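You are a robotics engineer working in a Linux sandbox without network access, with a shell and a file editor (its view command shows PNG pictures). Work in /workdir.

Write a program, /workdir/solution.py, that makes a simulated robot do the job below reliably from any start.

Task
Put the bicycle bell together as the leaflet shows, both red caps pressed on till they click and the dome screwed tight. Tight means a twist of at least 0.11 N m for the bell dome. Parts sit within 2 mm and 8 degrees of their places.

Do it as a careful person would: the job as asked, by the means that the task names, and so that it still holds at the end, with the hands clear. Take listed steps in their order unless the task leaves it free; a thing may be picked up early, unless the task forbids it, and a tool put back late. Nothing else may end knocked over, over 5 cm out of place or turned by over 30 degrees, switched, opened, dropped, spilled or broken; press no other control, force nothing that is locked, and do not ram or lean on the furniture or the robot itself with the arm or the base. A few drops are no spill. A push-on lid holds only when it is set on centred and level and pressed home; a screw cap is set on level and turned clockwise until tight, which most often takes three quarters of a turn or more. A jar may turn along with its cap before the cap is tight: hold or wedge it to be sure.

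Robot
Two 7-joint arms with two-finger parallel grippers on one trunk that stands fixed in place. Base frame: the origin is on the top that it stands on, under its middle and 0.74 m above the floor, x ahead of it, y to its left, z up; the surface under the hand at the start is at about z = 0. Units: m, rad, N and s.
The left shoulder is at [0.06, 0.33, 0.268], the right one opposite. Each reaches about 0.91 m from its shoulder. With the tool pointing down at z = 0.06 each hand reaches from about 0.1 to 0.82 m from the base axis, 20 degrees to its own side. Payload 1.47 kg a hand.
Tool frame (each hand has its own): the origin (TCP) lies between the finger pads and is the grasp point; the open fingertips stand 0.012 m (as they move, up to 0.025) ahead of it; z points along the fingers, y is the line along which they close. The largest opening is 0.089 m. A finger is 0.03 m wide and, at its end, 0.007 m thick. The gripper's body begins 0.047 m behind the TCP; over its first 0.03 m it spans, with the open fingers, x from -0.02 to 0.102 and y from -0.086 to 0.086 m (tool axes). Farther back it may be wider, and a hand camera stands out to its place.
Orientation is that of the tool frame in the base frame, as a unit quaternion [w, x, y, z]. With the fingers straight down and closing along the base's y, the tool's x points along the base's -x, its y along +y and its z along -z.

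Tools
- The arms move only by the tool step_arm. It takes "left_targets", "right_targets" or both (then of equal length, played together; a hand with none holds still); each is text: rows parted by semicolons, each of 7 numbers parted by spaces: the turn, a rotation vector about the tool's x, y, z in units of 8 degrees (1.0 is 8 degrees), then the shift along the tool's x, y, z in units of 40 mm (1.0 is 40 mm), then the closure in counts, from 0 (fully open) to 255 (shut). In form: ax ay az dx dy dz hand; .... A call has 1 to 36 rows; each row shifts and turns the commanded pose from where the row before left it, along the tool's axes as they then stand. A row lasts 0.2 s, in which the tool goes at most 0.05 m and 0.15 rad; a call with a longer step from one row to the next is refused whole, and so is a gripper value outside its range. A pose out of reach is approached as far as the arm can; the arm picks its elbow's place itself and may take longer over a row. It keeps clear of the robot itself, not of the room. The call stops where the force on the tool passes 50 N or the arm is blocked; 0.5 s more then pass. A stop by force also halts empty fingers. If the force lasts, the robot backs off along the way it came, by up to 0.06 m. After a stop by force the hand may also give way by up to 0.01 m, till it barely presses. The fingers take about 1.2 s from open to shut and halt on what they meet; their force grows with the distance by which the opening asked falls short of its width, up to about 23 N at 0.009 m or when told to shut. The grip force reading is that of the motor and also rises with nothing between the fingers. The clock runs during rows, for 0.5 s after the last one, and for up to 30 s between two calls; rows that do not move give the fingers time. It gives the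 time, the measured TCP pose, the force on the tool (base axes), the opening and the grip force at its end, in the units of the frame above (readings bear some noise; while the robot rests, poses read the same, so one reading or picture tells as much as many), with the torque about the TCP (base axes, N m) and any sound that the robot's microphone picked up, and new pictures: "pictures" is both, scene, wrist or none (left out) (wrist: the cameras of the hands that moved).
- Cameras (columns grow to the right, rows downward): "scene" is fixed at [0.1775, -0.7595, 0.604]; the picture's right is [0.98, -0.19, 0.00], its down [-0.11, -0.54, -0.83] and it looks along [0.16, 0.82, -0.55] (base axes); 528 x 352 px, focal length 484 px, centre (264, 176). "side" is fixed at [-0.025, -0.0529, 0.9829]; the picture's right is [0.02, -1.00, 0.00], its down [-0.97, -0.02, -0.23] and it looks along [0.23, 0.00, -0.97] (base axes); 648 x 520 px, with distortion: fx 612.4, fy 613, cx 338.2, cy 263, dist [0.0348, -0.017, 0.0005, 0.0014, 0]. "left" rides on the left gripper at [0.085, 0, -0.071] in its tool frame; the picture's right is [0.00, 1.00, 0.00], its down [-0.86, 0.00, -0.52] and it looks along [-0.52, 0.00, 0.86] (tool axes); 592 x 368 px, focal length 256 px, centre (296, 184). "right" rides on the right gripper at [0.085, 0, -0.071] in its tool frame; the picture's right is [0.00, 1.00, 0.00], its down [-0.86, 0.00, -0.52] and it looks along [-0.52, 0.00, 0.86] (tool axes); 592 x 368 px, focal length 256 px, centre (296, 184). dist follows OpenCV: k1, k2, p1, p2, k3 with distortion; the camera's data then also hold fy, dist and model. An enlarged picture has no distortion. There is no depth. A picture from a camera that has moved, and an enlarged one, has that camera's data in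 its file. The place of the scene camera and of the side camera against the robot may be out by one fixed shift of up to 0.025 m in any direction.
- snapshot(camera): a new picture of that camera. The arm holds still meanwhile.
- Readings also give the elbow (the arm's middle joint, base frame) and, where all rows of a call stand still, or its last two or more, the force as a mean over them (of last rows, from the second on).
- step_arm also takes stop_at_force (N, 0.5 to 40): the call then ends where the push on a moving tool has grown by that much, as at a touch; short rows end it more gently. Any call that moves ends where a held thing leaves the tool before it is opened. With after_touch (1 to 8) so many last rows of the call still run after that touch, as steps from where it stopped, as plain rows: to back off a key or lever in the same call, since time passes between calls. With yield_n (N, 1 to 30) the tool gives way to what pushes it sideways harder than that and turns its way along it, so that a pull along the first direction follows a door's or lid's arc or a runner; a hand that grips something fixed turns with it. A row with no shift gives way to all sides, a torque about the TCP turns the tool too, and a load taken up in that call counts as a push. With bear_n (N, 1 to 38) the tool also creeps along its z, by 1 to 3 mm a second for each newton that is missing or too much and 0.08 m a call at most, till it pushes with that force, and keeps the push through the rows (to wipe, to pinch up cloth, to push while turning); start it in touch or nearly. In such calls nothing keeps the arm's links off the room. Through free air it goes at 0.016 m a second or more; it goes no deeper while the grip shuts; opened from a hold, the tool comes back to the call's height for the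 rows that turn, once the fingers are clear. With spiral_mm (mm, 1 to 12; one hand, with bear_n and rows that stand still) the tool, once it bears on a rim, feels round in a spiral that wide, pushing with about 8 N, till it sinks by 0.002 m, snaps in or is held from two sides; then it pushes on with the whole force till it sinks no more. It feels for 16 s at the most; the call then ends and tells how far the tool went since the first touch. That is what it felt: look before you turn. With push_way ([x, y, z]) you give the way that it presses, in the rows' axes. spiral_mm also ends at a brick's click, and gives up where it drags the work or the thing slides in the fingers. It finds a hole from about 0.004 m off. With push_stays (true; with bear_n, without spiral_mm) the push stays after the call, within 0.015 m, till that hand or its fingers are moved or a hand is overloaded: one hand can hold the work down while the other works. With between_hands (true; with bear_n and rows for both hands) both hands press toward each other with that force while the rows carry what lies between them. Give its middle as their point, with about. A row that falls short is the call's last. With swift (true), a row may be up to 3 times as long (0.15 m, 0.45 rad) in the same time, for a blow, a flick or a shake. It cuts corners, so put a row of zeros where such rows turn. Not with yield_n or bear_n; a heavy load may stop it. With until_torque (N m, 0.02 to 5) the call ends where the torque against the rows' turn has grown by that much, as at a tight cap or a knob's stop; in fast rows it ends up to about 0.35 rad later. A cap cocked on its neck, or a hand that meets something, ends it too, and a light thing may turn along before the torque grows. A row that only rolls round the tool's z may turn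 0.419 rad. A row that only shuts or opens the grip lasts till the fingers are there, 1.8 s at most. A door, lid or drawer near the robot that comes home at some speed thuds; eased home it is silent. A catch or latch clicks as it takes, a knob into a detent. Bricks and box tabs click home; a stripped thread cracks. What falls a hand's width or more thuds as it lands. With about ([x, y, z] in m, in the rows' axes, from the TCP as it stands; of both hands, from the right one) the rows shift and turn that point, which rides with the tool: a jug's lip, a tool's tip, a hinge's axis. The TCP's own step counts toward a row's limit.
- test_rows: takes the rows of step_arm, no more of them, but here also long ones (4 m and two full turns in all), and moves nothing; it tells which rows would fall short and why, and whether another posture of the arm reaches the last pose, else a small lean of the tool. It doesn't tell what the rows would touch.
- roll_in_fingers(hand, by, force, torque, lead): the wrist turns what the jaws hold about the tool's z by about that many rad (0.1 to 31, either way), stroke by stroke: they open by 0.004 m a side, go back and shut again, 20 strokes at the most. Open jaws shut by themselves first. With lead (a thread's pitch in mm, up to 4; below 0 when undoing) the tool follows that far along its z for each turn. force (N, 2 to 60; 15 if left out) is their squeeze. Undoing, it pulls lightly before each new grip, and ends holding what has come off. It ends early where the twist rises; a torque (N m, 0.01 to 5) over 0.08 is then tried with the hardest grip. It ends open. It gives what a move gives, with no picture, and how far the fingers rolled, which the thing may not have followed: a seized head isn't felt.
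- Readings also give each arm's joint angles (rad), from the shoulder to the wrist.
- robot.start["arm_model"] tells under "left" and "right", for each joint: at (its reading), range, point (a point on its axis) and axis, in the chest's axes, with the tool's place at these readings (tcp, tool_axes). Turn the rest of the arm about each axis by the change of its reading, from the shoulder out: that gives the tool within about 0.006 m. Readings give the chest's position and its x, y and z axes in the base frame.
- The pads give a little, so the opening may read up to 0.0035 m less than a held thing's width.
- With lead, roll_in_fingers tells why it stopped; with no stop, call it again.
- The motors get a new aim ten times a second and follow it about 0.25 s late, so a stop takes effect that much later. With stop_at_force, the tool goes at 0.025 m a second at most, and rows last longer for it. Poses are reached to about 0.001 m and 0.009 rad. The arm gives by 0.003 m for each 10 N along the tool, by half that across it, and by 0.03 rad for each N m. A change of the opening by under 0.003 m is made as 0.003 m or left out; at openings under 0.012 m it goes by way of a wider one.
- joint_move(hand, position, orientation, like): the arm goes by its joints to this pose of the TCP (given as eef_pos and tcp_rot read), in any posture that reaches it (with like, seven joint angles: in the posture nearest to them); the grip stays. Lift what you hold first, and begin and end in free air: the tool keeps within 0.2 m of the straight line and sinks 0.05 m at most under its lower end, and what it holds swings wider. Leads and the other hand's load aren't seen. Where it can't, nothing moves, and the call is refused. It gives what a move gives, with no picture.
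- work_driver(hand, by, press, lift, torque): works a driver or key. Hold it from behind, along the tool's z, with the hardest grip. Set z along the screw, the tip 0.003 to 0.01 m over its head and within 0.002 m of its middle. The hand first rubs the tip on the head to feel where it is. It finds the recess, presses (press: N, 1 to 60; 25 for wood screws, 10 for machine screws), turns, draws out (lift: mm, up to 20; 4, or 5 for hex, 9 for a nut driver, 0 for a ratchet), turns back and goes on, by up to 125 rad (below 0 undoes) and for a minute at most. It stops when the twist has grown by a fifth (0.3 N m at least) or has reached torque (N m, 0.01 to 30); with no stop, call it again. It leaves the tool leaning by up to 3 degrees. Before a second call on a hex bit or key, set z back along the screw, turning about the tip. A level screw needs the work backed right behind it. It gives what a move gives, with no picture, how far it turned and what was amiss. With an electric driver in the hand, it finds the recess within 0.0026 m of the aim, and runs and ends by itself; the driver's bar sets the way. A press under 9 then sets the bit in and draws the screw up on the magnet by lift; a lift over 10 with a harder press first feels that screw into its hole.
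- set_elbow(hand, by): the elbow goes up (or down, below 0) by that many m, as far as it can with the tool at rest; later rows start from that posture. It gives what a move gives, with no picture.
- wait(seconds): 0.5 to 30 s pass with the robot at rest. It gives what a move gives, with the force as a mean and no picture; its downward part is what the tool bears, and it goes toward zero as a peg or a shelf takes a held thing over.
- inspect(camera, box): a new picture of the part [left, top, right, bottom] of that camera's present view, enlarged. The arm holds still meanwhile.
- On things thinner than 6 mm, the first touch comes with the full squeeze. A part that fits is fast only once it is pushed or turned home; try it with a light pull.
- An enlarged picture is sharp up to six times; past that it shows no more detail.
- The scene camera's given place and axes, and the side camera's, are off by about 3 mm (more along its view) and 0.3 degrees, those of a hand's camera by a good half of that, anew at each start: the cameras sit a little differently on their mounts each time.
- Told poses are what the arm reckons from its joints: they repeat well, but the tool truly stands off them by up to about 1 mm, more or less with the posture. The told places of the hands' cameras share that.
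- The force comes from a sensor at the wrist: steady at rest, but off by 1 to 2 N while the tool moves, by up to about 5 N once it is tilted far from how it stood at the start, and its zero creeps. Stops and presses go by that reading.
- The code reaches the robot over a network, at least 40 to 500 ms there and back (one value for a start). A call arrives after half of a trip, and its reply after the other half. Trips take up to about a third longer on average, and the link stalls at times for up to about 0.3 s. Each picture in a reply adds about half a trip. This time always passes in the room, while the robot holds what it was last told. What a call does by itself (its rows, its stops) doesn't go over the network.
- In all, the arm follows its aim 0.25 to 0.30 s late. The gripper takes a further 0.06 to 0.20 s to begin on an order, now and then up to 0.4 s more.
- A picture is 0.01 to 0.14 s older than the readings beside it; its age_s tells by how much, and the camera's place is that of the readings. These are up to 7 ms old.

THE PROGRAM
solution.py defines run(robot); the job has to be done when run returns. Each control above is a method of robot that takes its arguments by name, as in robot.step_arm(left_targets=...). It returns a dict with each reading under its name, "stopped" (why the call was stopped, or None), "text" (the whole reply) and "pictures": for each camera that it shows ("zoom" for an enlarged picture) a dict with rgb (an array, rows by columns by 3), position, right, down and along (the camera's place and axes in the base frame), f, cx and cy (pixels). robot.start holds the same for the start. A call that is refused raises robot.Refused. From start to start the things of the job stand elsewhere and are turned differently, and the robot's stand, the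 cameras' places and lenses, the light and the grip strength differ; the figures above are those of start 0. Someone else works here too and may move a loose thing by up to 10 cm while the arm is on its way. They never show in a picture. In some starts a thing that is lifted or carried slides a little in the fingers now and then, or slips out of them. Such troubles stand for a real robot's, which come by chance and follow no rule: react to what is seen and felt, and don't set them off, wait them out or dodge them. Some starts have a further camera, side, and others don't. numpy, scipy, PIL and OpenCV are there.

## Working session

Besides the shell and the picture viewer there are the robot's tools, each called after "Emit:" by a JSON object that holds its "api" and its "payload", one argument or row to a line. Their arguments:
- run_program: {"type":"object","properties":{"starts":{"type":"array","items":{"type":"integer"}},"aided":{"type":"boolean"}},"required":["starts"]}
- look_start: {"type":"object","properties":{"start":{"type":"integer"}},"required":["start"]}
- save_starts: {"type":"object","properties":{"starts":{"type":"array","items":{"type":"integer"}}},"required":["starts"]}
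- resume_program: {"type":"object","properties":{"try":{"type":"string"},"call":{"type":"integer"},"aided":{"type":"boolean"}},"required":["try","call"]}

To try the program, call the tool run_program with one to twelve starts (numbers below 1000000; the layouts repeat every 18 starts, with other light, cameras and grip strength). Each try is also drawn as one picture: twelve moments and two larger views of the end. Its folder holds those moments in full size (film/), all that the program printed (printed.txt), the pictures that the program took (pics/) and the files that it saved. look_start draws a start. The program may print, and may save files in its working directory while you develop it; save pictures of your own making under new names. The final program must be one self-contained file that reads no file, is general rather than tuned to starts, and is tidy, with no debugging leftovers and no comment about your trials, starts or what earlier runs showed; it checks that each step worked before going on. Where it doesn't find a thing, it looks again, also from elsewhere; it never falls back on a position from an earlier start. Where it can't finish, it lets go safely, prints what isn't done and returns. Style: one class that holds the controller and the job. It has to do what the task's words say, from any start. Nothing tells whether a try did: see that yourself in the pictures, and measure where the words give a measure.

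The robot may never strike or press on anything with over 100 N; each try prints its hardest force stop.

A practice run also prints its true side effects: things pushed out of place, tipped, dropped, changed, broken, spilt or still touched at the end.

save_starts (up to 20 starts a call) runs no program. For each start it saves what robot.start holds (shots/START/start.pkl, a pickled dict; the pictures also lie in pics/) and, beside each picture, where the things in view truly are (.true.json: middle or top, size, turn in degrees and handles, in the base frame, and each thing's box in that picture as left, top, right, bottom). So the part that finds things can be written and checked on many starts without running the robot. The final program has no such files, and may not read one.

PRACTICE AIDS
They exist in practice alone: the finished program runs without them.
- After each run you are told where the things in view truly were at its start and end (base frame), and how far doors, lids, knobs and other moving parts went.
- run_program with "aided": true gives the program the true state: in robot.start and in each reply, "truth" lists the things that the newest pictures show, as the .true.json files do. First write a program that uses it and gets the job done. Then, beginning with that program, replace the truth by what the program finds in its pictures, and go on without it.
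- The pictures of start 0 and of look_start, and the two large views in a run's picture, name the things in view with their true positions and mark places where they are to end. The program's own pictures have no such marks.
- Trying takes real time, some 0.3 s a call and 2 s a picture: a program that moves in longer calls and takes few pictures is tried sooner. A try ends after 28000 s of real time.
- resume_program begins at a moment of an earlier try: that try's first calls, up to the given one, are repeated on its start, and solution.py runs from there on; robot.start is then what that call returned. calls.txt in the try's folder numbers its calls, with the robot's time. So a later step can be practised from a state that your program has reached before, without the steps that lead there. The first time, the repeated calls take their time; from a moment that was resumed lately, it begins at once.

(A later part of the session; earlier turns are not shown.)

```bash
cd /workdir; ls; ls src dev; wc -l src/*; cat src/a_geo.py src/b_vis.py
```

```text
dev
pics
runs
shots
solution.py
src
src_v1
src_v2
start0
v
dev:
clicks.py
dbg.py
e1.py
e2.py
e3.py
e4.py
e5.py
e6.py
e7.py
e8.py
geo.py
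k1.py
k2.py
k3.py
kin.py
lev.py
lib.py
m_dome.py
m_fing.py
m_parts.py
m_stand.py
mk.sh
mk2.sh
off.py
sh2.py
sheet.py
show.py
show2.py
stand.pkl
stand2.pkl
summ.py
t.py
t1.py
t2.py
t3.py
t4.py
t5.py
t6.py
t7.py
t8.py
tri.py
truth.py
x1.py
x2.py
x3.py
x_roll.py
x_rows.py

src:
a_geo.py
b_vis.py
b_wsee.py
b_xkin.py
c_arm.py
d_find.py
e_job.py
  211 src/a_geo.py
  139 src/b_vis.py
   65 src/b_wsee.py
   60 src/b_xkin.py
  301 src/c_arm.py
   78 src/d_find.py
  325 src/e_job.py
 1179 total
"""Puts the bicycle bell together: lever, gear, rotor, two rings, two caps and the dome.

Lengths are in mm and angles in degrees; a pose is a 4 x 4 matrix. Things are found by colour in
the hand cameras' pictures and then measured by fitting the edges of their shapes.
"""
from collections import Counter, namedtuple
from itertools import product

import cv2
import numpy as np
from scipy.spatial.transform import Rotation

# ---------------------------------------------------------------------------------- poses


def pose(at=(0, 0, 0), turn=(0, 0, 0)):
    """The pose with this origin and this rotation vector."""
    matrix = np.eye(4)
    matrix[:3, :3] = Rotation.from_rotvec(np.array(turn, float), degrees=True).as_matrix()
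    matrix[:3, 3] = at
    return matrix


def shift(x=0.0, y=0.0, z=0.0):
    return pose((x, y, z))


def spin(angle):
    return pose(turn=(0, 0, angle))


def inverse(matrix):
    return np.linalg.inv(matrix)


def carry(matrix, points):
    return np.asarray(points, float) @ matrix[:3, :3].T + matrix[:3, 3]


def turn_of(matrix):
    return Rotation.from_matrix(matrix[:3, :3]).as_rotvec(degrees=True)


def yaw_of(matrix):
    return np.degrees(np.arctan2(matrix[1, 0], matrix[0, 0]))


def tilt_of(matrix):
    return np.degrees(np.arccos(np.clip(matrix[2, 2], -1, 1)))


def wrap(angle, period=360):
    return (angle + period / 2) % period - period / 2


def hand_pose(at, facing, pitch=0.0):
    """Fingers down, with the hand's camera on the side that `facing` points to."""
    return pose(at, (0, 0, facing)) @ pose(turn=(180, 0, 0)) @ pose(turn=(0, pitch, 0))


# ---------------------------------------------------------------------------------- shapes
# A shape is a list of pieces. A piece may have "edges" (rows of point and tangent), "planes"
# that bound it and hide what lies behind, and a "cone" or "hull" whose outline depends on the eye.


def line(a, b, pitch=0.8):
    a, b = np.array(a, float), np.array(b, float)
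    length = np.linalg.norm(b - a)
    count = max(2, round(length / pitch))
    along = (np.arange(count)[:, None] + 0.5) / count
    return np.hstack([a + along * (b - a), np.tile((b - a) / length, (count, 1))])


def circle(radius, z, at=(0, 0)):
    count = int(np.clip(8 * radius, 12, 100))
    angle = (np.arange(count) + 0.5) * 2 * np.pi / count
    c, s = np.cos(angle), np.sin(angle)
    return np.stack([at[0] + radius * c, at[1] + radius * s, z + 0 * c, -s, c, 0 * c], 1)


def marks(*edges):
    return {"edges": np.vstack(edges)}


def rod(radius, z0, z1, show="", at=(0, 0), top=None):
    """An upright cylinder or cone; `show` picks its t(op), b(ottom) and s(ide) edges."""
    top = radius if top is None else top
    taper = (radius - top) / (z1 - z0)
    angle = np.linspace(0, 2 * np.pi, 24, endpoint=False)
    normals = np.stack([np.cos(angle), np.sin(angle), taper + 0 * angle], 1)
    sides = np.column_stack([normals, normals @ [*at, z0] + 0.99 * radius])
    rims = [circle(r, z, at) for r, z, key in ((top, z1, "t"), (radius, z0, "b")) if key in show]
    piece = {"planes": np.vstack([sides, [0, 0, 1, z1], [0, 0, -1, -z0]])}
    if rims:
        piece["edges"] = np.vstack(rims)
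    if "s" in show:
        piece["cone"] = (np.array(at, float), radius, top, z0, z1)
    return piece


def slab(corners, z0, z1, show="", pitch=0.8):
    """An upright prism on a convex, anticlockwise outline."""
    planes, edges = [[0, 0, 1, z1], [0, 0, -1, -z0]], []
    for a, b in zip(corners, [*corners[1:], corners[0]]):
        normal = np.array([b[1] - a[1], a[0] - b[0]]) / np.hypot(b[0] - a[0], b[1] - a[1])
        planes.append([*normal, 0, normal @ a])
        ends = {"t": ((*a, z1), (*b, z1)), "b": ((*a, z0), (*b, z0)), "s": ((*a, z0), (*a, z1))}
        edges += [line(*ends[key], pitch) for key in show]
    return {"planes": np.array(planes), **(marks(*edges) if edges else {})}


def box(x0, x1, y0, y1):
    return [(x0, y0), (x1, y0), (x1, y1), (x0, y1)]


def turned(corners, angle):
    return [tuple(carry(spin(angle), (x, y, 0))[:2]) for x, y in corners]


def outline(shape, eye):
    """All edges of a shape as seen from `eye`, both in the shape's own frame."""
    edges = [piece["edges"] for piece in shape if "edges" in piece]
    for piece in shape:
        if "cone" in piece:
            at, r0, r1, z0, z1 = piece["cone"]
            x, y, z = eye - [*at, z0]
            spread = np.arccos(np.clip((r0 - (r0 - r1) / (z1 - z0) * z) / np.hypot(x, y), -1, 1))
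            for angle in np.arctan2(y, x) + np.array([spread, -spread]):
                way = np.array([np.cos(angle), np.sin(angle)])
                edges.append(line([*(at + r0 * way), z0], [*(at + r1 * way), z1]))
        if "hull" in piece:
            ahead = -eye / np.linalg.norm(eye)
            rays = piece["hull"] - eye
            flat = rays @ np.linalg.svd([ahead])[2][1:].T / (rays @ ahead)[:, None]
            rim = piece["hull"][cv2.convexHull(np.float32(1000 * flat), returnPoints=False)[:, 0]]
            tangents = np.roll(rim, -1, 0) - np.roll(rim, 1, 0)
            edges.append(np.hstack([rim, tangents / np.linalg.norm(tangents, axis=1)[:, None]]))
    return np.vstack(edges)


def hidden(shape, points, eye):
    """Which points the shape hides from `eye`, all in the shape's own frame."""
    covered = np.zeros(len(points), bool)
    for planes in (piece["planes"] for piece in shape if "planes" in piece):
        rate = (eye - points) @ planes[:, :3].T
        reach = (planes[:, 3] - 0.06 - points @ planes[:, :3].T) / np.where(rate == 0, 1e-9, rate)
        covered |= np.where(rate < 0, reach, 0).max(1) < np.where(rate >= 0, reach, 1).min(1)
    return covered


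def tip_reach(width):
    """How far the fingertips stand ahead of the TCP at this opening."""
    return np.sqrt(55 ** 2 - (width / 2 - 9) ** 2) - 30


FINGER_AXES = np.array([[0, 1, 0, 0], [0, 0, 1, 0], [1, 0, 0, 0], [0, 0, 0, 1.0]])


def fingers(width, margin=0.0):
    """Both fingers; FINGER_AXES is this shape's pose in the tool frame."""
    tip, shape = tip_reach(width) + margin, []

    def plate(end, length, half, radius):
        angles = np.radians([0, 45, 90])
        near = [(end - radius + radius * np.sin(a), radius - half - radius * np.cos(a)) for a in angles]
        return [(end - length, -half), *near, *[(x, -y) for x, y in near[::-1]], (end - length, half)]

    for side in (1, -1):
        face, joint, back, strip = (side * (width / 2 + d) for d in (-margin, 1.9, 7 + margin, 12.5))
        shape += [slab(plate(tip, 38.4, 16 + margin, 2.6), *sorted((joint, back)), "tb", 1.5),
                  slab(plate(tip - 0.5, 36.5, 14.7 + margin, 2.4), *sorted((face, joint)), "b" if side > 0 else "t", 1.5),
                  slab(plate(tip - 8, 42, 7, 6.6), *sorted((back, strip))),
                  slab(box(tip - 70, tip - 44, -16, 16), *sorted((joint, joint + side * 28))),
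                  marks(*[line((tip - z, x, a + 0.3 * side), (tip - z, x, b - 0.3 * side), 0.3) for z, x, a, b in
                          ((0.76, 15.24, joint, back), (1.2, 14, face, joint))])]
    return shape


# The stand's origin is the foot of the centre post; the notch for the lever faces its -x.
LEVER_PIN, GEAR_PIN, PEGS = (-20, -2), (0, -14), ((0, 15.5), (0, -15.5))
STAND = [
    rod(28, -1, 0, "b"), marks(circle(28, 4), circle(26.2, 4)),
    rod(4, 0, 3, "ts"), rod(2.5, 3, 29, "s"), rod(2.5, 29, 30, "t", top=1.6),
    rod(2, 0, 8.2, "s", LEVER_PIN), rod(2, 8.2, 9, "t", LEVER_PIN, 1.2),
    rod(1.55, 0, 8.9, "s", GEAR_PIN), rod(1.55, 8.9, 9.6, "t", GEAR_PIN, 0.77),
    slab(box(-15.8, 15.8, 32.8, 49.6), -63, -7.3, "t", 2), slab(box(-12, 12, -45, 32), -32, -6),
    slab(box(-31.6, 31.6, -61.4, 61.4), -72, -63, "t", 4),
    *[slab([(x + u, y + v) for a in range(0, 360, 60) for u, v in turned([(5.94, 0)], a)], -63, -57.8, "t", 2)
      for x in (-22.9, 22.9) for y in (-52.8, 52.8)]]

# A part's origin is the top of its bore, the dome's the middle of its rim.
LEVER = [rod(4.8, -7, 0, "ts"), marks(circle(2.85, 0)),
         slab(box(-20.1, -16.5, -7.7, 7.7), -6.2, 6.1, "tbs"), slab(box(-16.5, -4, -3.55, 3.55), -7, -4.7, "tb"),
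         slab(turned([(3, -3.1), (18.74, -6.1), (19.3, 0), (18.74, 6.1), (3, 3.1)], -31.35), -7, -4.44, "tb")]
GEAR = [rod(8.6, -5, 0), marks(circle(1.8, 0)),
        *[slab(turned([(8.55, -1.03), (10.3, -0.58), (10.3, 0.58), (8.55, 1.03)], a), -5, 0) for a in range(0, 360, 18)],
        marks(*[line((*p, 0), (*q, 0), 0.9) for a in range(0, 360, 18)
                for tooth in [turned([(8.55, -1.03), (10.3, -0.58), (10.3, 0.58), (8.55, 1.03), (8.45, 1.66)], a)]
                for p, q in zip(tooth, tooth[1:])])]
ROTOR = [rod(6, -9, 0, "ts"), marks(circle(3.24, 0)), rod(4, -16.5, -9),
         slab(box(-4.95, 4.95, -20.4, 20.4), -8, -5.5, "tb"),
         *[piece for peg in PEGS for piece in (rod(2.5, -5.5, -2.5, "t", peg), rod(1.6, -2.5, 0.9, "s", peg),
                                               rod(1.6, 0.9, 1.5, "t", peg, 1.0))]]
RING = [rod(7, -3, 0, "tbs"), marks(circle(3.83, 0))]
CAP = [rod(5, -7, -1, "tbs"), rod(5, -1, 0, "t", top=4)]
DOME_PROFILE = [(29, 0), (29, 4), (28.8, 8), (28.3, 11), (27.5, 14), (26.4, 16.5), (25, 19), (23.3, 21.2),
                (21.2, 23.2), (18.5, 25), (15, 26.6), (11, 27.8), (6.25, 28.6)]
DOME = [{"hull": np.vstack([circle(r, z)[:, :3] for r, z in DOME_PROFILE])},
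        marks(circle(6.25, 30), circle(6.25, 30)), rod(6.25, 28.6, 30, "b"),
        *[rod(r0 - 0.3, z0, z1, top=r1 - 0.3) for (r0, z0), (r1, z1) in zip(DOME_PROFILE[::2], DOME_PROFILE[2::2])]]

# ---------------------------------------------------------------------------------- fitting
# A view holds a picture ("rgb", and smoothed as "soft"), its lens ("f", "centre"), the poses of
# the "camera" and the "tool", and the "screens": (shape, pose) pairs that stand in the way.


def project(view, points):
    local = carry(inverse(view["camera"]), points)
    return view["centre"] + view["f"] * local[..., :2] / local[..., 2:]


def ground(view, pixels, z):
    """Where the rays through these pixels meet the level plane at height z."""
    flat = (np.asarray(pixels, float) - view["centre"]) / view["f"]
    rays = np.concatenate([flat, np.ones_like(flat[..., :1])], -1) @ view["camera"][:3, :3].T
    eye = view["camera"][:3, 3]
    return eye + rays * (z - eye[2]) / np.minimum(rays[..., 2:], -1e-3)


def slide(view, where, other, axis):
    """The pose slid along its ray from the camera until it is level with the other along this axis."""
    ray = where[:3, 3] - view["camera"][:3, 3]
    return shift(*ray * ((other - where)[:3, 3] @ axis) / (ray @ axis)) @ where


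def crisp(view):
    """The view with soft reflections taken out, for the mirror-bright dome."""
    return {**view, "soft": 2 * (view["soft"] - cv2.GaussianBlur(view["soft"], (0, 0), 2))}


def screened(view, points):
    covered = np.zeros(len(points), bool)
    for shape, where in view["screens"]:
        covered |= hidden(shape, carry(inverse(where), points), carry(inverse(where), view["camera"][:3, 3]))
    return covered


def trace(view, shape, where, whole=False):
    """The shape's visible edge points, their pixels and normals, and how many it could show."""
    eye = view["camera"][:3, 3]
    edges = outline(shape, carry(inverse(where), eye))
    points = carry(where, edges[:, :3])
    pixels = project(view, points)
    tangents = project(view, carry(where, edges[:, :3] + 0.1 * edges[:, 3:])) - pixels
    normals = tangents[:, ::-1] * [-1, 1] / (np.linalg.norm(tangents, axis=1)[:, None] + 1e-9)
    facing = ~hidden(shape, edges[:, :3], carry(inverse(where), eye))
    framed = ((pixels > 4) & (pixels < np.array(view["rgb"].shape[1::-1]) - 4)).all(1)
    seen = facing & (framed | whole) & ~screened(view, points)
    return points[seen], pixels[seen], normals[seen], facing.sum()


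def nearest_edges(view, pixels, normals, span):
    """How far along each normal the nearest clear edge lies, and its contrast."""
    steps = np.arange(-span - 1, span + 1.01, 0.5)
    spots = pixels[:, None] + steps[:, None] * normals[:, None] - 0.5
    across = normals[:, None, ::-1] * [-1, 1]
    profile = sum(cv2.remap(view["soft"], np.float32(spots + side * across), None, cv2.INTER_LINEAR,
                            borderMode=cv2.BORDER_REPLICATE) for side in (-1.5, 0, 1.5)) / 3
    slope = np.linalg.norm(profile[:, 2:] - profile[:, :-2], axis=2)
    peak = (slope[:, 1:-1] >= slope[:, :-2]) & (slope[:, 1:-1] >= slope[:, 2:])
    merit = np.minimum(slope[:, 1:-1], 0.5) * peak * np.exp(-0.5 * (steps[2:-2] / (0.6 * span)) ** 2)
    rows, best = np.arange(len(pixels)), merit.argmax(1)
    before, top, after = (slope[rows, best + k] for k in range(3))
    offsets = steps[best + 2] + 0.25 * (before - after) / np.minimum(before - 2 * top + after, -1e-6)
    return offsets, np.where(merit.max(1) > 0, top, 0)


def fit(views, shape, guess, slack, start=None, spans=(8, 6, 4, 3, 2.5, 2.5)):
    """Refines a pose against the edges in all views. `slack` is how far it may be from `guess`,
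    along and about its own axes. Returns it with the share of its edges that every view shows."""
    where, share = guess if start is None else start, 0.0
    stiffness = np.diag(1 / np.array(slack, float) ** 2)
    for span in spans:
        rates, offsets, weights, share = [], [], [], 1.0
        for view in views:
            points, pixels, normals, total = trace(view, view.get("shape", shape), where)
            if len(points) < 10:
                return where, 0.0
            offset, contrast = nearest_edges(view, pixels, normals, span)
            local = carry(inverse(view["camera"]), points)
            pull = np.column_stack([normals, -(normals * local[:, :2]).sum(1) / local[:, 2]])
            pull = (pull * view["f"] / local[:, 2:]) @ view["camera"][:3, :3].T @ where[:3, :3]
            rates.append(np.hstack([pull, np.radians(np.cross(carry(inverse(where), points), pull))]))
            offsets.append(offset * (contrast > 0))
            weights.append(np.clip(contrast / 0.4 - 0.2, 0, 1) * min(4, 150 / len(points)))
            share = min(share, np.sum((contrast > 0.16) & (np.abs(offset) < 1.3)) / max(len(points), total / 2))
        rates, offsets, weights = np.vstack(rates), np.concatenate(offsets), np.concatenate(weights)
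        gap = inverse(where) @ guess
        gap, step = np.r_[gap[:3, 3], turn_of(gap)], np.zeros(6)
        for _ in range(5):
            trust = weights / (1 + ((offsets - rates @ step) / (span / 3.5)) ** 2)
            step = np.linalg.solve(rates.T * trust @ rates + stiffness, rates.T * trust @ offsets + stiffness @ gap)
        where = where @ pose(step[:3], step[3:])
    return where, share


def search(view, shape, guesses, radius, keep=3):
    """Slides each guess over the picture, by up to `radius`, and returns the best placings."""
    small = cv2.resize(view["soft"], None, fx=0.5, fy=0.5, interpolation=cv2.INTER_AREA)
    gx, gy = (cv2.Sobel(small, cv2.CV_32F, *order) / 8 for order in ((1, 0), (0, 1)))
    power = (gx * gx + gy * gy).sum(2) + 0.06
    field = np.dstack([(gx * gx - gy * gy).sum(2) / power, 2 * (gx * gy).sum(2) / power])
    field = cv2.GaussianBlur(field, (0, 0), 0.8)
    found = []
    for guess in guesses:
        points, pixels, normals, _ = trace(view, shape, guess, whole=True)
        if len(points) < 10:
            continue
        depth = carry(inverse(view["camera"]), points)[:, 2].mean()
        reach = int(radius * view["f"] / depth / 2) + 1
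        size = 2 * reach + 1
        padded = np.pad(field, ((size, size), (size, size), (0, 0)))
        score = np.zeros((size, size), np.float32)
        for (u, v), (nx, ny) in zip((pixels // 2).astype(int) + reach + 1, normals):
            if 0 <= u <= padded.shape[1] - size and 0 <= v <= padded.shape[0] - size:
                score += padded[v:v + size, u:u + size] @ np.float32([nx * nx - ny * ny, 2 * nx * ny])
        v, u = np.unravel_index(score.argmax(), score.shape)
        move = view["camera"][:3, :3] @ [u - reach, v - reach, 0] * 2 * depth / view["f"]
        found.append((score.max() / len(points), shift(*move) @ guess))
    return [where for _, where in sorted(found, key=lambda entry: -entry[0])[:keep]]


def sight(view, shape, guesses, radius, slack):
    """The best fit in one view, from guesses that may be up to `radius` off."""
    fits = [fit([view], shape, start, slack) for start in search(view, shape, guesses, radius)]
    return max(fits, key=lambda result: result[1], default=(guesses[0], 0.0))


def cross_sight(views, shape, guesses, radius, slack):
    """The fit in the second of two views, slid along its ray to where the first view's ray crosses."""
    (first, first_share), (where, share) = (sight(view, shape, guesses, radius, slack) for view in views)
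    rays = np.array([fitted[:3, 3] - view["camera"][:3, 3] for fitted, view in zip((first, where), views)])
    rays /= np.linalg.norm(rays, axis=1)[:, None]
    gap = (first - where)[:3, 3]
    slides = np.linalg.solve(rays @ rays.T + 0.003 * np.eye(2), rays @ gap)
    if first_share < 0.5 or np.linalg.norm(gap - slides @ rays) > 1.5:
        return where, min(share, first_share, 0.4)
    return shift(*slides[1] * rays[1]) @ where, share
```

```bash
cd /workdir; cat src/b_wsee.py src/b_xkin.py src/c_arm.py
```

```text
# ---------------------------------------------------------------------------------- colours
GRID = 1.5


def ramp(values, low, high):
    return np.clip((values - low) / (high - low), 0, 1)


def colours(view, table):
    """How much each pixel looks like each kind of thing, given the table top's colour."""
    red, green, blue = np.moveaxis(np.log((cv2.GaussianBlur(np.float32(view["rgb"]), (0, 0), 0.6) + 4) / table), 2, 0)
    warm, cool = red - green, blue - green
    grey = ramp(cool, 0.08, 0.18) * ramp(warm, -0.42, -0.32)
    return {"stand": ramp(-warm, 0.33, 0.45), "paper": grey * ramp(green, -0.1, 0.1),
            "lever": ramp(cv2.medianBlur(np.uint8(np.clip(60 * green + 150, 0, 255)), 41) / 60 - 2.5 - green, 0.4, 0.8)
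            * ramp(warm, -0.33, -0.25),  "gear": grey * ramp(green, 0.15, 0.4),
            "rotor": ramp(-cool, 0.28, 0.45), "ring": ramp(-cool, 0.06, 0.16) * ramp(-warm, -0.1, 0),
            "cap": ramp(warm, 0.15, 0.35), "dome": grey * ramp(green, -0.7, -0.3)}


def plan_view(view, image, z):
    """The image laid flat on the plane at height z, and the place of each of its cells."""
    xs, ys = np.arange(-20, 620, GRID), view["camera"][1, 3] + np.arange(-450, 450, GRID)
    cells = np.stack([*np.meshgrid(xs, ys, indexing="ij"), np.full((len(xs), len(ys)), z)], -1)
    pixels = np.float32(project(view, cells) - 0.5)
    pixels[carry(inverse(view["camera"]), cells)[..., 2] < 20] = -9
    return cv2.remap(np.float32(image), pixels, None, cv2.INTER_LINEAR), cells


def patches(view, likeness, z, inner, outer):
    """Places where the likeness fills a disc of the inner radius and ends within the outer."""
    flat, cells = plan_view(view, likeness, z)
    steps = GRID * np.arange(-int((outer + 8) / GRID), int((outer + 8) / GRID) + 1)
    radius = np.hypot(*np.meshgrid(steps, steps))
    core, rim = radius <= inner, (radius >= outer) & (radius <= outer + 8)
    score = cv2.filter2D(flat, -1, np.float32(core / core.sum() - 1.5 * rim / rim.sum()))
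    found = []
    while score.max() > 0.1 and len(found) < 12:
        best = np.unravel_index(score.argmax(), score.shape)
        found.append(cells[best])
        score[np.linalg.norm(cells - cells[best], axis=2) < outer] = 0
    return found


def paper_edge(view, likeness):
    """Points along the near, lower edges of the leaflets that stand on the table."""
    flat, cells = plan_view(view, likeness, 0)
    solid = cv2.morphologyEx(np.uint8(flat > 0.5), cv2.MORPH_CLOSE, np.ones((3, 3), np.uint8))
    count, labels, stats, _ = cv2.connectedComponentsWithStats(solid)
    far = stats[:, cv2.CC_STAT_TOP] * GRID > 300
    sheets = (far & (stats[:, cv2.CC_STAT_AREA] * GRID ** 2 > 5000))[labels]
    columns = np.flatnonzero(sheets.any(0))[::4]
    return cells[sheets.argmax(0)[columns], columns, :2]


def table_ends(view):
    """How far to either side the table top is seen to go on, judged by its colour under the hand."""
    flat, cells = plan_view(view, cv2.GaussianBlur(np.float32(view["rgb"]), (0, 0), 1.5), 0)
    flat, ys = flat[(cells[:, 0, 0] > 60) & (cells[:, 0, 0] < 400)], cells[0, :, 1]
    hue = np.log((flat[..., ::2] + 4) / (flat[..., 1:2] + 4))
    usual = np.median(hue[:, np.abs(ys - ys.mean()) < 150].reshape(-1, 2), 0)
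    ys = ys[(np.abs(hue - usual).max(2) < 0.1).mean(0) > 0.25]
    return [ys.min(), ys.max()] if len(ys) else []


# ---------------------------------------------------------------------------------- arm and hand
HANDS = ("left", "right")
SIDE = {"left": 1, "right": -1}
WRISTS = (0, 150, -150)
OPEN = 88.9


def arm_chain(arm, angles):
    """The tool's pose at these joint angles, and a point and the axis of every joint."""
    link, points, axes = shift(*arm["chest"]), [], []
    for point, axis, change in zip(arm["point"], arm["axis"], angles - arm["at"]):
        points.append(carry(link, point))
        axes.append(link[:3, :3] @ axis)
        joint = np.eye(4)
        joint[:3, :3] = cv2.Rodrigues(axis * np.radians(change))[0]
        joint[:3, 3] = point - joint[:3, :3] @ point
        link = link @ joint
    return link @ arm["tool"], np.array(points), np.array(axes)


def joint_angles(arm, goal, wrist):
    """Joint angles that reach the goal with the forearm rolled by `wrist`, or None.
    Unrolled, the wrist lies between shoulder and hand; rolled over, the hand gets nearer the base."""
    x, y = goal[:2, 3] - arm["point"][0, :2]
    bearing, sense = np.degrees(np.arctan2(y, x)), np.sign(arm["axis"][0, 2])
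    twist = sense * (bearing - yaw_of(goal))
    angles = np.array([sense * bearing, -20, 0, 130, 0, 70, twist], float)
    if wrist:
        angles += [0.4 * wrist, -10, -0.4 * wrist, 20, wrist, -120, 180]
    free = [0, 1, 2, 3, 5, 6]
    for _ in range(40):
        tool, points, axes = arm_chain(arm, angles)
        error = np.r_[goal[:3, 3] - tool[:3, 3], 4 * turn_of(goal @ inverse(tool))]
        if np.linalg.norm(error) < 0.3:
            angles[[0, 2, 6]] = wrap(angles[[0, 2, 6]])
            return angles if np.all((angles > arm["range"][:, 0]) & (angles < arm["range"][:, 1])) else None
        rates = np.hstack([np.radians(np.cross(axes, tool[:3, 3] - points)), 4 * axes])[free]
        step = np.linalg.solve(rates @ rates.T + 0.02 * np.eye(6), rates @ error)
        angles[free] += step / max(1, np.abs(step).max() / 20)
    return None


def strain(arm, angles):
    """How awkward a posture is for its joints."""
    margins = np.minimum(angles - arm["range"][:, 0], arm["range"][:, 1] - angles)
    nearness = np.clip(1 - margins / [30, 20, 20, 8, 10, 10, 45], 0, 1)
    return 4 * np.sum(nearness ** 2) + abs(angles[6]) / 300 + 0.5 * bool(angles[4])


def hand_cloud(width):
    """Points on the underside of fingers, gripper body and camera, in the tool frame."""
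    def sheet(x0, x1, y0, y1, z):
        xs, ys = np.linspace(x0, x1, int((x1 - x0) / 8) + 2), np.linspace(y0, y1, int((y1 - y0) / 8) + 2)
        return [(x, side * y, z) for x in xs for y in ys for side in (1, -1)]
    tip, inner = tip_reach(width), width / 2
    return np.array(sheet(-16, 16, inner, inner + 7, tip) + sheet(-8, 8, inner, inner + 13, tip - 8)
                    + sheet(-20, 20, inner, inner + 28, tip - 40) + sheet(-22, 22, 0, inner + 42, -47)
                    + sheet(20, 104, 0, 18, -50) + sheet(-55, 40, 0, 50, -75))


# ---------------------------------------------------------------------------------- the job
TRAVEL, ROLL_HEIGHT = 190, 290
# Things to keep clear of, as upright cylinders: x, y, radius, top.
TRUNK_POSTS = [(0, 0, 48, 55), (48, 0, 25, 112), (-10, 0, 22, 900)]
STAND_POSTS = [(0, 0, 30, 32), (-38, 0, 9, 14), (0, 41, 19, -6), (0, -33, 16, -6),
               *[(0, y, 34, -62) for y in (-33, 0, 33)], *[(x, y, 12, -56) for x in (-23, 23) for y in (-53, 53)]]

# rest: height of the origin on its board or the table; patch: radii of its colour patch;
# period: its turn of symmetry; width, opening: jaws on it and round it; tips: where the
# fingertips hold it, above its origin; entry: how far it slides down its pin.
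Kind = namedtuple("Kind", "shape rest patch period width opening tips entry")
KINDS = {"stand": Kind(STAND, 72, (40, 72), 360, 0, 0, 0, 0),
         "lever": Kind(LEVER, 27, (15, 25), 360, 4, 16, 1.2, 9),
         "gear": Kind(GEAR, 29.5, (8, 14), 18, 18.4, 28, -4, 9.6),
         "rotor": Kind(ROTOR, 36.5, (12, 23), 180, 12, 21, -7.5, 27),
         "ring": Kind(RING, 25, (7, 11), 0, 14, 22, -4.5, 7),
         "cap": Kind(CAP, 27, (5, 10), 0, 10, 18, -5, 4),
         "dome": Kind(DOME, 0, (21, 33), 0, 57, 68, 3, 24)}

# The leaflet's steps, each with the part's seat on the stand; the dome's is the start of its thread.
STEPS = [("lever", shift(*LEVER_PIN, 7) @ spin(-10)), ("gear", shift(*GEAR_PIN, 9.5)), ("rotor", shift(z=19.5)),
         *[("ring", shift(*peg, 17)) for peg in PEGS], *[("cap", shift(*peg, 24)) for peg in PEGS],
         ("dome", shift(z=9))]
THREAD, TIGHT = 3.2, 0.18

# grip: the tool's pose in the frame of the part, once that is turned by `turn` about its own axis.
Plan = namedtuple("Plan", "cost hand wrist turn grip")
# where: the part's pose in the tool frame; origin: its pose before it was taken.
Held = namedtuple("Held", "name where origin")


class Hitch(Exception):
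    """A step did not work out."""


class BellAssembly:
    """Controller of both arms and their cameras, and the job itself."""

    def __init__(self, robot):
        self.robot, self.state = robot, robot.start
        self.hand = "left"
        self.aim = {hand: self.tool(hand) for hand in HANDS}
        self.closure = dict.fromkeys(HANDS, 0)
        self.arms = {hand: self.read_arm(hand) for hand in HANDS}
        self.told_mount = {hand: inverse(self.tool(hand)) @ self.told_camera(robot.start["pictures"][hand])
                           for hand in HANDS}
        self.mount = dict(self.told_mount)
        self.calibrated = set()
        self.known = {name: [] for name in KINDS}
        self.table = [-500, 500]
        self.paper = np.zeros((0, 2))
        self.fitted = []
        self.held = None
        self.sounds = ""
        self.setbacks = Counter()

    # ------------------------------------------------------------------------------ readings

    def call(self, control, **arguments):
        """Calls one of the robot's controls and notes any sound that comes with the reply."""
        reply = getattr(self.robot, control)(**arguments)
        self.sounds += " ".join(row for row in reply["text"].splitlines() if "heard" in row)
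        return reply

    def read_arm(self, hand):
        model = self.robot.start["arm_model"][hand]
        axes = np.array(model["axis"])
        turn = Rotation.from_matrix(np.array(model["tool_axes"]).T).as_rotvec(degrees=True)
        return {"at": np.degrees(model["at"]), "range": np.degrees(model["range"]),
                "point": 1000 * np.array(model["point"]), "axis": axes / np.linalg.norm(axes, axis=1)[:, None],
                "tool": pose(1000 * np.array(model["tcp"]), turn),
                "chest": 1000 * np.array(self.robot.start["chest position"])}

    def tool(self, hand=None):
        w, x, y, z = self.state[f"{hand or self.hand}_tcp_rot"]
        return pose(1000 * np.array(self.state[f"{hand or self.hand}_eef_pos"]),
                    Rotation.from_quat([x, y, z, w]).as_rotvec(degrees=True))

    def width(self):
        return 1000 * self.state[f"{self.hand}_grip_width"]

    def force(self):
        return np.array(self.state[f"{self.hand}_force"])

    def twist(self):
        return self.state[f"{self.hand}_torque"][2]

    def angles(self):
        return np.degrees(self.state[f"{self.hand}_joint angles"])

    def wrist(self):
        return min(WRISTS, key=lambda wrist: abs(wrist - self.angles()[4]))

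    @staticmethod
    def told_camera(picture):
        axes = Rotation.from_matrix(np.array([picture[key] for key in ("right", "down", "along")]).T)
        return pose(1000 * np.array(picture["position"]), axes.as_rotvec(degrees=True))

    def look(self, at=None, size=None):
        """A view through the working hand's camera, enlarged to show `size` mm around `at`."""
        whole = self.robot.start["pictures"][self.hand]
        if at is None:
            picture = self.call("snapshot", camera=self.hand)["pictures"][self.hand]
        else:
            frame = np.array(whole["rgb"].shape[1::-1])
            x, y, depth = carry(inverse(self.tool() @ self.mount[self.hand]), at)
            half = frame / 2 * np.clip(size * whole["f"] / depth / frame[1], 1 / 6, 1)
            middle = np.clip([whole["cx"], whole["cy"]] + whole["f"] * np.array([x, y]) / depth, half, frame - half)
            window = [round(v) for v in (*(middle - half), *(middle + half))]
            picture = self.call("inspect", camera=self.hand, box=window)["pictures"]["zoom"]
        tool = self.told_camera(picture) @ inverse(self.told_mount[self.hand])
        rgb = np.asarray(picture["rgb"])
        return {"rgb": rgb, "soft": cv2.GaussianBlur(np.sqrt(np.float32(rgb) + 4), (0, 0), 1),
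                "f": picture["f"], "centre": np.array([picture["cx"], picture["cy"]]),
                "camera": tool @ self.mount[self.hand], "tool": tool,
                "screens": [(fingers(self.width(), 0.3), tool @ FINGER_AXES)]}

    # ------------------------------------------------------------------------------ room to move

    def paper_gap(self, points):
        """How far the points stay in front of the leaflets, which lean away from the robot."""
        beside = np.abs(points[:, 1:2] - self.paper[:, 1]) < 15
        return np.min(np.where(beside, self.paper[:, 0] + 0.4 * points[:, 2:] - points[:, :1], 999), initial=999)

    def clearance(self, tool, width):
        """The least gap between the hand at this pose and the things on the table."""
        posts = TRUNK_POSTS + [(*self.arms[hand]["point"][0, :2], 62, 330) for hand in HANDS]
        for stand in self.known["stand"]:
            posts += [(*carry(stand, (x, y, 0))[:2], radius, stand[2, 3] + top) for x, y, radius, top in STAND_POSTS]
        for name in set(KINDS) - {"stand"}:
            posts += [(*where[:2, 3], KINDS[name].patch[1] - 3, where[2, 3] + (30 if name == "dome" else 6))
                      for where in self.known[name]]
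        posts, points = np.array(posts), carry(tool, hand_cloud(width))
        gaps = np.maximum(np.linalg.norm(points[:, None, :2] - posts[:, :2], axis=2) - posts[:, 2],
                          points[:, 2:] - posts[:, 3])
        return min(gaps.min(), self.paper_gap(points))

    def room(self, hand, angles):
        """How far elbow and hand stay over the stretch of table that has been seen, and so clear of any wall."""
        tool, joints, _ = arm_chain(self.arms[hand], angles)
        ys = np.vstack([joints[3:], carry(tool, [(0, 0, 0), (70, 0, -70)])])[:, 1]
        return min(ys.min() - min(self.table), max(self.table) - ys.max()) - 90

    def effort(self, hand, goal, wrist):
        """How awkward a pose is for a hand: for its joints, its elbow, and for nearness to the shoulders."""
        angles = joint_angles(self.arms[hand], goal, wrist)
        room = -1 if angles is None else self.room(hand, angles)
        if room < 0:
            return np.inf
        flange_and_camera = carry(goal, [(0, 0, -200), (100, 0, -70)])[:, :2]
        crowding = 0
        for side in HANDS:
            needed = (215, 160) if side != hand else (150 if wrist > 0 else 195, 135)
            distances = np.linalg.norm(flange_and_camera - self.arms[side]["point"][0, :2], axis=1)
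            crowding += np.maximum(needed - distances, 0).sum()
        return strain(self.arms[hand], angles) + crowding / 8 + max(0, 50 - room) / 25

    # ------------------------------------------------------------------------------ motion

    def path(self, goals, pace):
        """Poses that lead from the commanded one straight from goal to goal, `pace` mm at a time,
        in steps that the arm takes without rounding them."""
        path = [self.aim[self.hand]]
        for start, goal in zip([path[0], *goals], goals):
            way = inverse(start) @ goal
            count = int(max(1, np.ceil(np.linalg.norm(way[:3, 3]) / pace), np.ceil(np.linalg.norm(turn_of(way)) / 8)))
            for part in np.arange(1, count + 1) / count:
                step = inverse(path[-1]) @ start @ pose(part * way[:3, 3], part * turn_of(way))
                path.append(path[-1] @ pose(step[:3, 3].round(1), np.degrees(np.radians(turn_of(step)).round(3))))
        return path

    def targets(self, path):
        steps = [inverse(before) @ after for before, after in zip(path, path[1:])]
        rows = [" ".join(f"{v:.5f}" for v in (*turn_of(step) / 8, *step[:3, 3] / 40)) for step in steps]
        return {f"{self.hand}_targets": "; ".join(f"{row} {self.closure[self.hand]}" for row in rows)}

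    def in_reach(self, *goals):
        return "fall short" not in self.call("test_rows", **self.targets(self.path(goals, 1000)[:37]))["text"]

    def move(self, *goals, pace=30, width=None, rest=0, **options):
        """Moves the working hand straight through the goals; tells whether it got there unhindered."""
        if width is not None:
            self.closure[self.hand] = int(np.clip(round(255 * (1 - width / OPEN)), 0, 255))
        path = self.path(goals or [self.aim[self.hand]], pace)
        path += [path[-1]] * rest
        for first in range(0, len(path) - 1, 36):
            stretch = path[first:first + 37]
            self.state = self.call("step_arm", **self.targets(stretch), **options)
            if not self.arrive(stretch):
                return False
        return True

    def arrive(self, path):
        """Whether the last call ran to the end of its path; notes the pose that later rows start from."""
        arrived = not self.state["stopped"] and "out of reach" not in self.state["text"]
        self.aim[self.hand] = path[-1] if arrived else self.tool()
        if self.held and "left the tool" in self.state["text"]:
            name, self.held = self.held.name, None
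            raise Hitch(f"the {name} has slipped out of the fingers")
        if "on the row's line" in self.state["text"]:
            way = (path[-1] - path[0])[:3, 3]
            self.aim[self.hand] = shift(*way * (way @ (self.tool() - path[-1])[:3, 3]) / (way @ way + 1e-9)) @ path[-1]
        return arrived

    def rise(self, height=TRAVEL, ahead=-np.inf):
        """Draws the hand up to at least this height, and at least so far ahead of the trunk."""
        x, _, z = self.aim[self.hand][:3, 3]
        if height > z + 1 or ahead > x + 1:
            self.move(shift(max(0, ahead - x), 0, max(0, height - z)) @ self.aim[self.hand])

    def joint_move(self, *route):
        """Goes through these postures in free air if there is room all the way; tells whether it got there."""
        legs = zip([self.angles(), *route], route)
        room = [self.room(self.hand, angles) for leg in legs for angles in np.linspace(*leg, 6)]
        if min(room) < min(0, room[0]):
            return False
        for angles in route:
            goal = arm_chain(self.arms[self.hand], angles)[0]
            x, y, z, w = Rotation.from_matrix(goal[:3, :3]).as_quat().tolist()
            try:
                self.state = self.call("joint_move", hand=self.hand, position=(goal[:3, 3] / 1000).tolist(),
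                                       orientation=[w, x, y, z], like=np.radians(angles).tolist())
            except self.robot.Refused:
                return False
            if not self.arrive([goal]):
                return False
        return True

    def roll_over(self, wrist):
        """Rolls the forearm to this posture, high over the table and in steps that keep the swing known."""
        for x, y in ((330, 250), (330, 120), (330, 380), (400, 150), (400, 300), (380, 30)):
            station = (x, y * SIDE[self.hand], ROLL_HEIGHT)
            ends = [joint_angles(self.arms[self.hand], hand_pose(station, 180 * bool(roll)), roll)
                    for roll in (self.wrist(), wrist)]
            if all(end is not None for end in ends) and self.joint_move(*np.linspace(*ends, 4)):
                return True
        return False

    def swing(self, goal, wrist=0):
        """Carries the hand through free air to above the goal, or to a roomier pose near that."""
        goal = shift(z=max(0, TRAVEL - goal[2, 3])) @ goal
        self.rise(140)
        self.rise(TRAVEL, ahead=170)
        for roll in (0, wrist):
            if self.wrist() not in (wrist, roll) and not self.roll_over(roll):
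                return False
        for start in ((TRAVEL, 170), (TRAVEL + 60, 260)):
            self.rise(*start)
            for ahead, above in ((0, 0), (0, 60), (50, 30), (100, 50), (50, 100), (150, 100)):
                gate = shift(ahead, 0, above) @ goal
                if (self.effort(self.hand, gate, wrist) < 4 + ahead / 50
                        and self.joint_move(joint_angles(self.arms[self.hand], gate, wrist))):
                    return True
        return False

    def park(self):
        """Puts the working hand high on its own side, clear of the work and of the other arm."""
        return self.swing(hand_pose((300, 370 * SIDE[self.hand], 520), 0))

    def use(self, hand):
        if hand != self.hand:
            if not self.park():
                raise Hitch(f"the {self.hand} hand cannot get out of the way")
            self.hand = hand
        if hand not in self.calibrated:
            self.calibrate()

    def outlooks(self, high, near, target, wrist, width):
        """Poses round `high` that show the target clear of the fingers and from another angle than `near`."""
        def ray(tool):
            way = target - (tool @ self.mount[self.hand])[:3, 3]
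            return way / np.linalg.norm(way)

        found = []
        for x, y in product((-70, -45, -20, 20), (0, 60, -60)):
            outlook = shift(*(spin(yaw_of(high))[:3, :2] @ (x, y))) @ high
            _, down, along = ray(outlook) @ (outlook @ self.mount[self.hand])[:3, :3]
            parallax = np.degrees(np.arccos(min(1, ray(outlook) @ ray(near))))
            if -0.56 < down / along < 0.1 * bool(y) and self.clearance(outlook, width) > 10:
                found.append((max(0, 28 - parallax) / 6 + abs(y) / 120 + self.effort(self.hand, outlook, wrist), outlook))
        return [outlook for cost, outlook in sorted(found, key=lambda entry: entry[0]) if cost < np.inf]

    def hover(self, goal, wrist, axis, lift, target, size, width=None):
        """Brings the hand to `lift` over the goal along the axis, with one view of the target from high up
        and another from there. Returns both views and the way back, or None if there is no way."""
        high = shift(*axis * max(95, 145 - goal[2, 3])) @ goal
        near = shift(*axis * lift) @ goal
        outlooks = self.outlooks(high, near, target, wrist, width or self.width())
        if not (outlooks and self.swing(outlooks[0], wrist)):
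            return None
        for outlook in outlooks[:3]:
            way = [outlook, shift(*axis * 45) @ near, near]
            if self.in_reach(*way, goal):
                if not self.move(outlook, width=width):
                    return None
                first = self.look(target, size)
                if not self.move(*way[1:], pace=20, rest=1):
                    return None
                return [first, self.look(target, size)], way[::-1]
        return None
```

```bash
cd /workdir; cat src/d_find.py
```

```text
    # ------------------------------------------------------------------------------ finding

    def calibrate(self):
        """Finds how the camera truly sits on the hand from pictures of its own fingers."""
        for y in (0, 150, -150):
            self.swing(hand_pose((340, SIDE[self.hand] * (200 + y), 340), 0, 12))
            views = []
            for width in (60, 24):
                self.move(width=width)
                view = self.look(carry(self.tool(), (0, 0, 8)), 55)
                views.append({**view, "screens": [], "shape": fingers(self.width()),
                              "camera": self.told_mount[self.hand]})
            start = search(views[1], views[1]["shape"], [FINGER_AXES], 6)[0]
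            where, share = max((fit(views, None, FINGER_AXES, (2, 2, 2, 0.2, 0.2, 0.05), start @ shift(x=along),
                                    (12, 10, 8, 6, 4, 3, 2.5, 2.5)) for along in (-3, 0, 3)),
                               key=lambda result: result[1])
            if share > 0.55:
                self.mount[self.hand] = FINGER_AXES @ inverse(where) @ self.told_mount[self.hand]
                self.calibrated.add(self.hand)
                return
        raise Hitch(f"the {self.hand} camera does not show its fingers")

    def assembly(self):
        """The stand and the parts on it, as (shape, pose) pairs."""
        return [(KINDS[name].shape, stand @ seat) for stand in self.known["stand"]
                for name, seat in [("stand", np.eye(4)), *self.fitted]]

    def identify(self, name, view, place, radius):
        """Fits a kind of thing, turned any way, near a place."""
        kind = KINDS[name]
        upright = shift(place[0], place[1], kind.rest)
        if name == "dome":
            leaning = [upright @ shift(z=6) @ spin(a) @ pose(turn=(14, 0, 0)) @ spin(-a) for a in range(0, 360, 45)]
            return sight(crisp(view), DOME, [upright, *leaning], radius, (5, 5, 2, 4, 4, 0.1))
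        guesses = [upright @ spin(angle) for angle in range(0, kind.period or 1, 6 if name == "gear" else 9)]
        return sight(view, kind.shape, guesses, radius, (5, 5, 1.5, 0.3, 0.3, 10 if kind.period else 0.1))

    def scan(self, y, wanted):
        """Looks over the table from one station and takes a close look at whatever may be wanted."""
        self.rise(140)
        self.move(width=0)
        self.swing(hand_pose((340, y, 320), 0, 12))
        view = self.look()
        likeness = colours(view, np.median(np.float32(view["rgb"][60:230]).reshape(-1, 3), 0) + 4)
        self.paper = np.vstack([self.paper, paper_edge(view, likeness["paper"])])
        for name, count in wanted.items():
            kind, misses = KINDS[name], 0
            view["screens"] = [(fingers(0, 1), view["tool"] @ FINGER_AXES), *self.assembly()]
            for place in patches(view, likeness[name], 20, *kind.patch):
                if len(self.known[name]) >= count or misses >= 3:
                    break
                taken = any(np.linalg.norm(where[:2, 3] - place[:2]) < KINDS[other].patch[1] + 4
                            for other in KINDS if other != "stand" for where in self.known[other])
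                if taken or screened(view, [place])[0] or self.paper_gap(place[None]) < 0:
                    continue
                close = self.look(place + (0, 0, 25 * (name == "stand")), 2.6 * kind.patch[1] + 20)
                close["screens"] += self.assembly()
                where, share = self.identify(name, close, place, 12 + kind.patch[1] / 2)
                if share > 0.62:
                    self.known[name].append(where)
                else:
                    misses += 1

    def survey(self):
        """Goes from station to station until the stand and all parts that are still loose are known."""
        def missing():
            wanted = Counter(["stand", *[name for name, _ in reversed(STEPS[len(self.fitted):])]])
            return {name: count for name, count in wanted.items() if len(self.known[name]) < count}

        self.use("left")
        self.known.update({name: [] for name, _ in STEPS})
        for y in (200, -60, 330, -300):
            if not self.known["stand"]:
                self.scan(y, missing())
        for offset in (-120, 120, 0, -270, 270, -190, 190):
            if self.known["stand"] and missing():
                self.scan(self.known["stand"][0][1, 3] + offset, missing())
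```

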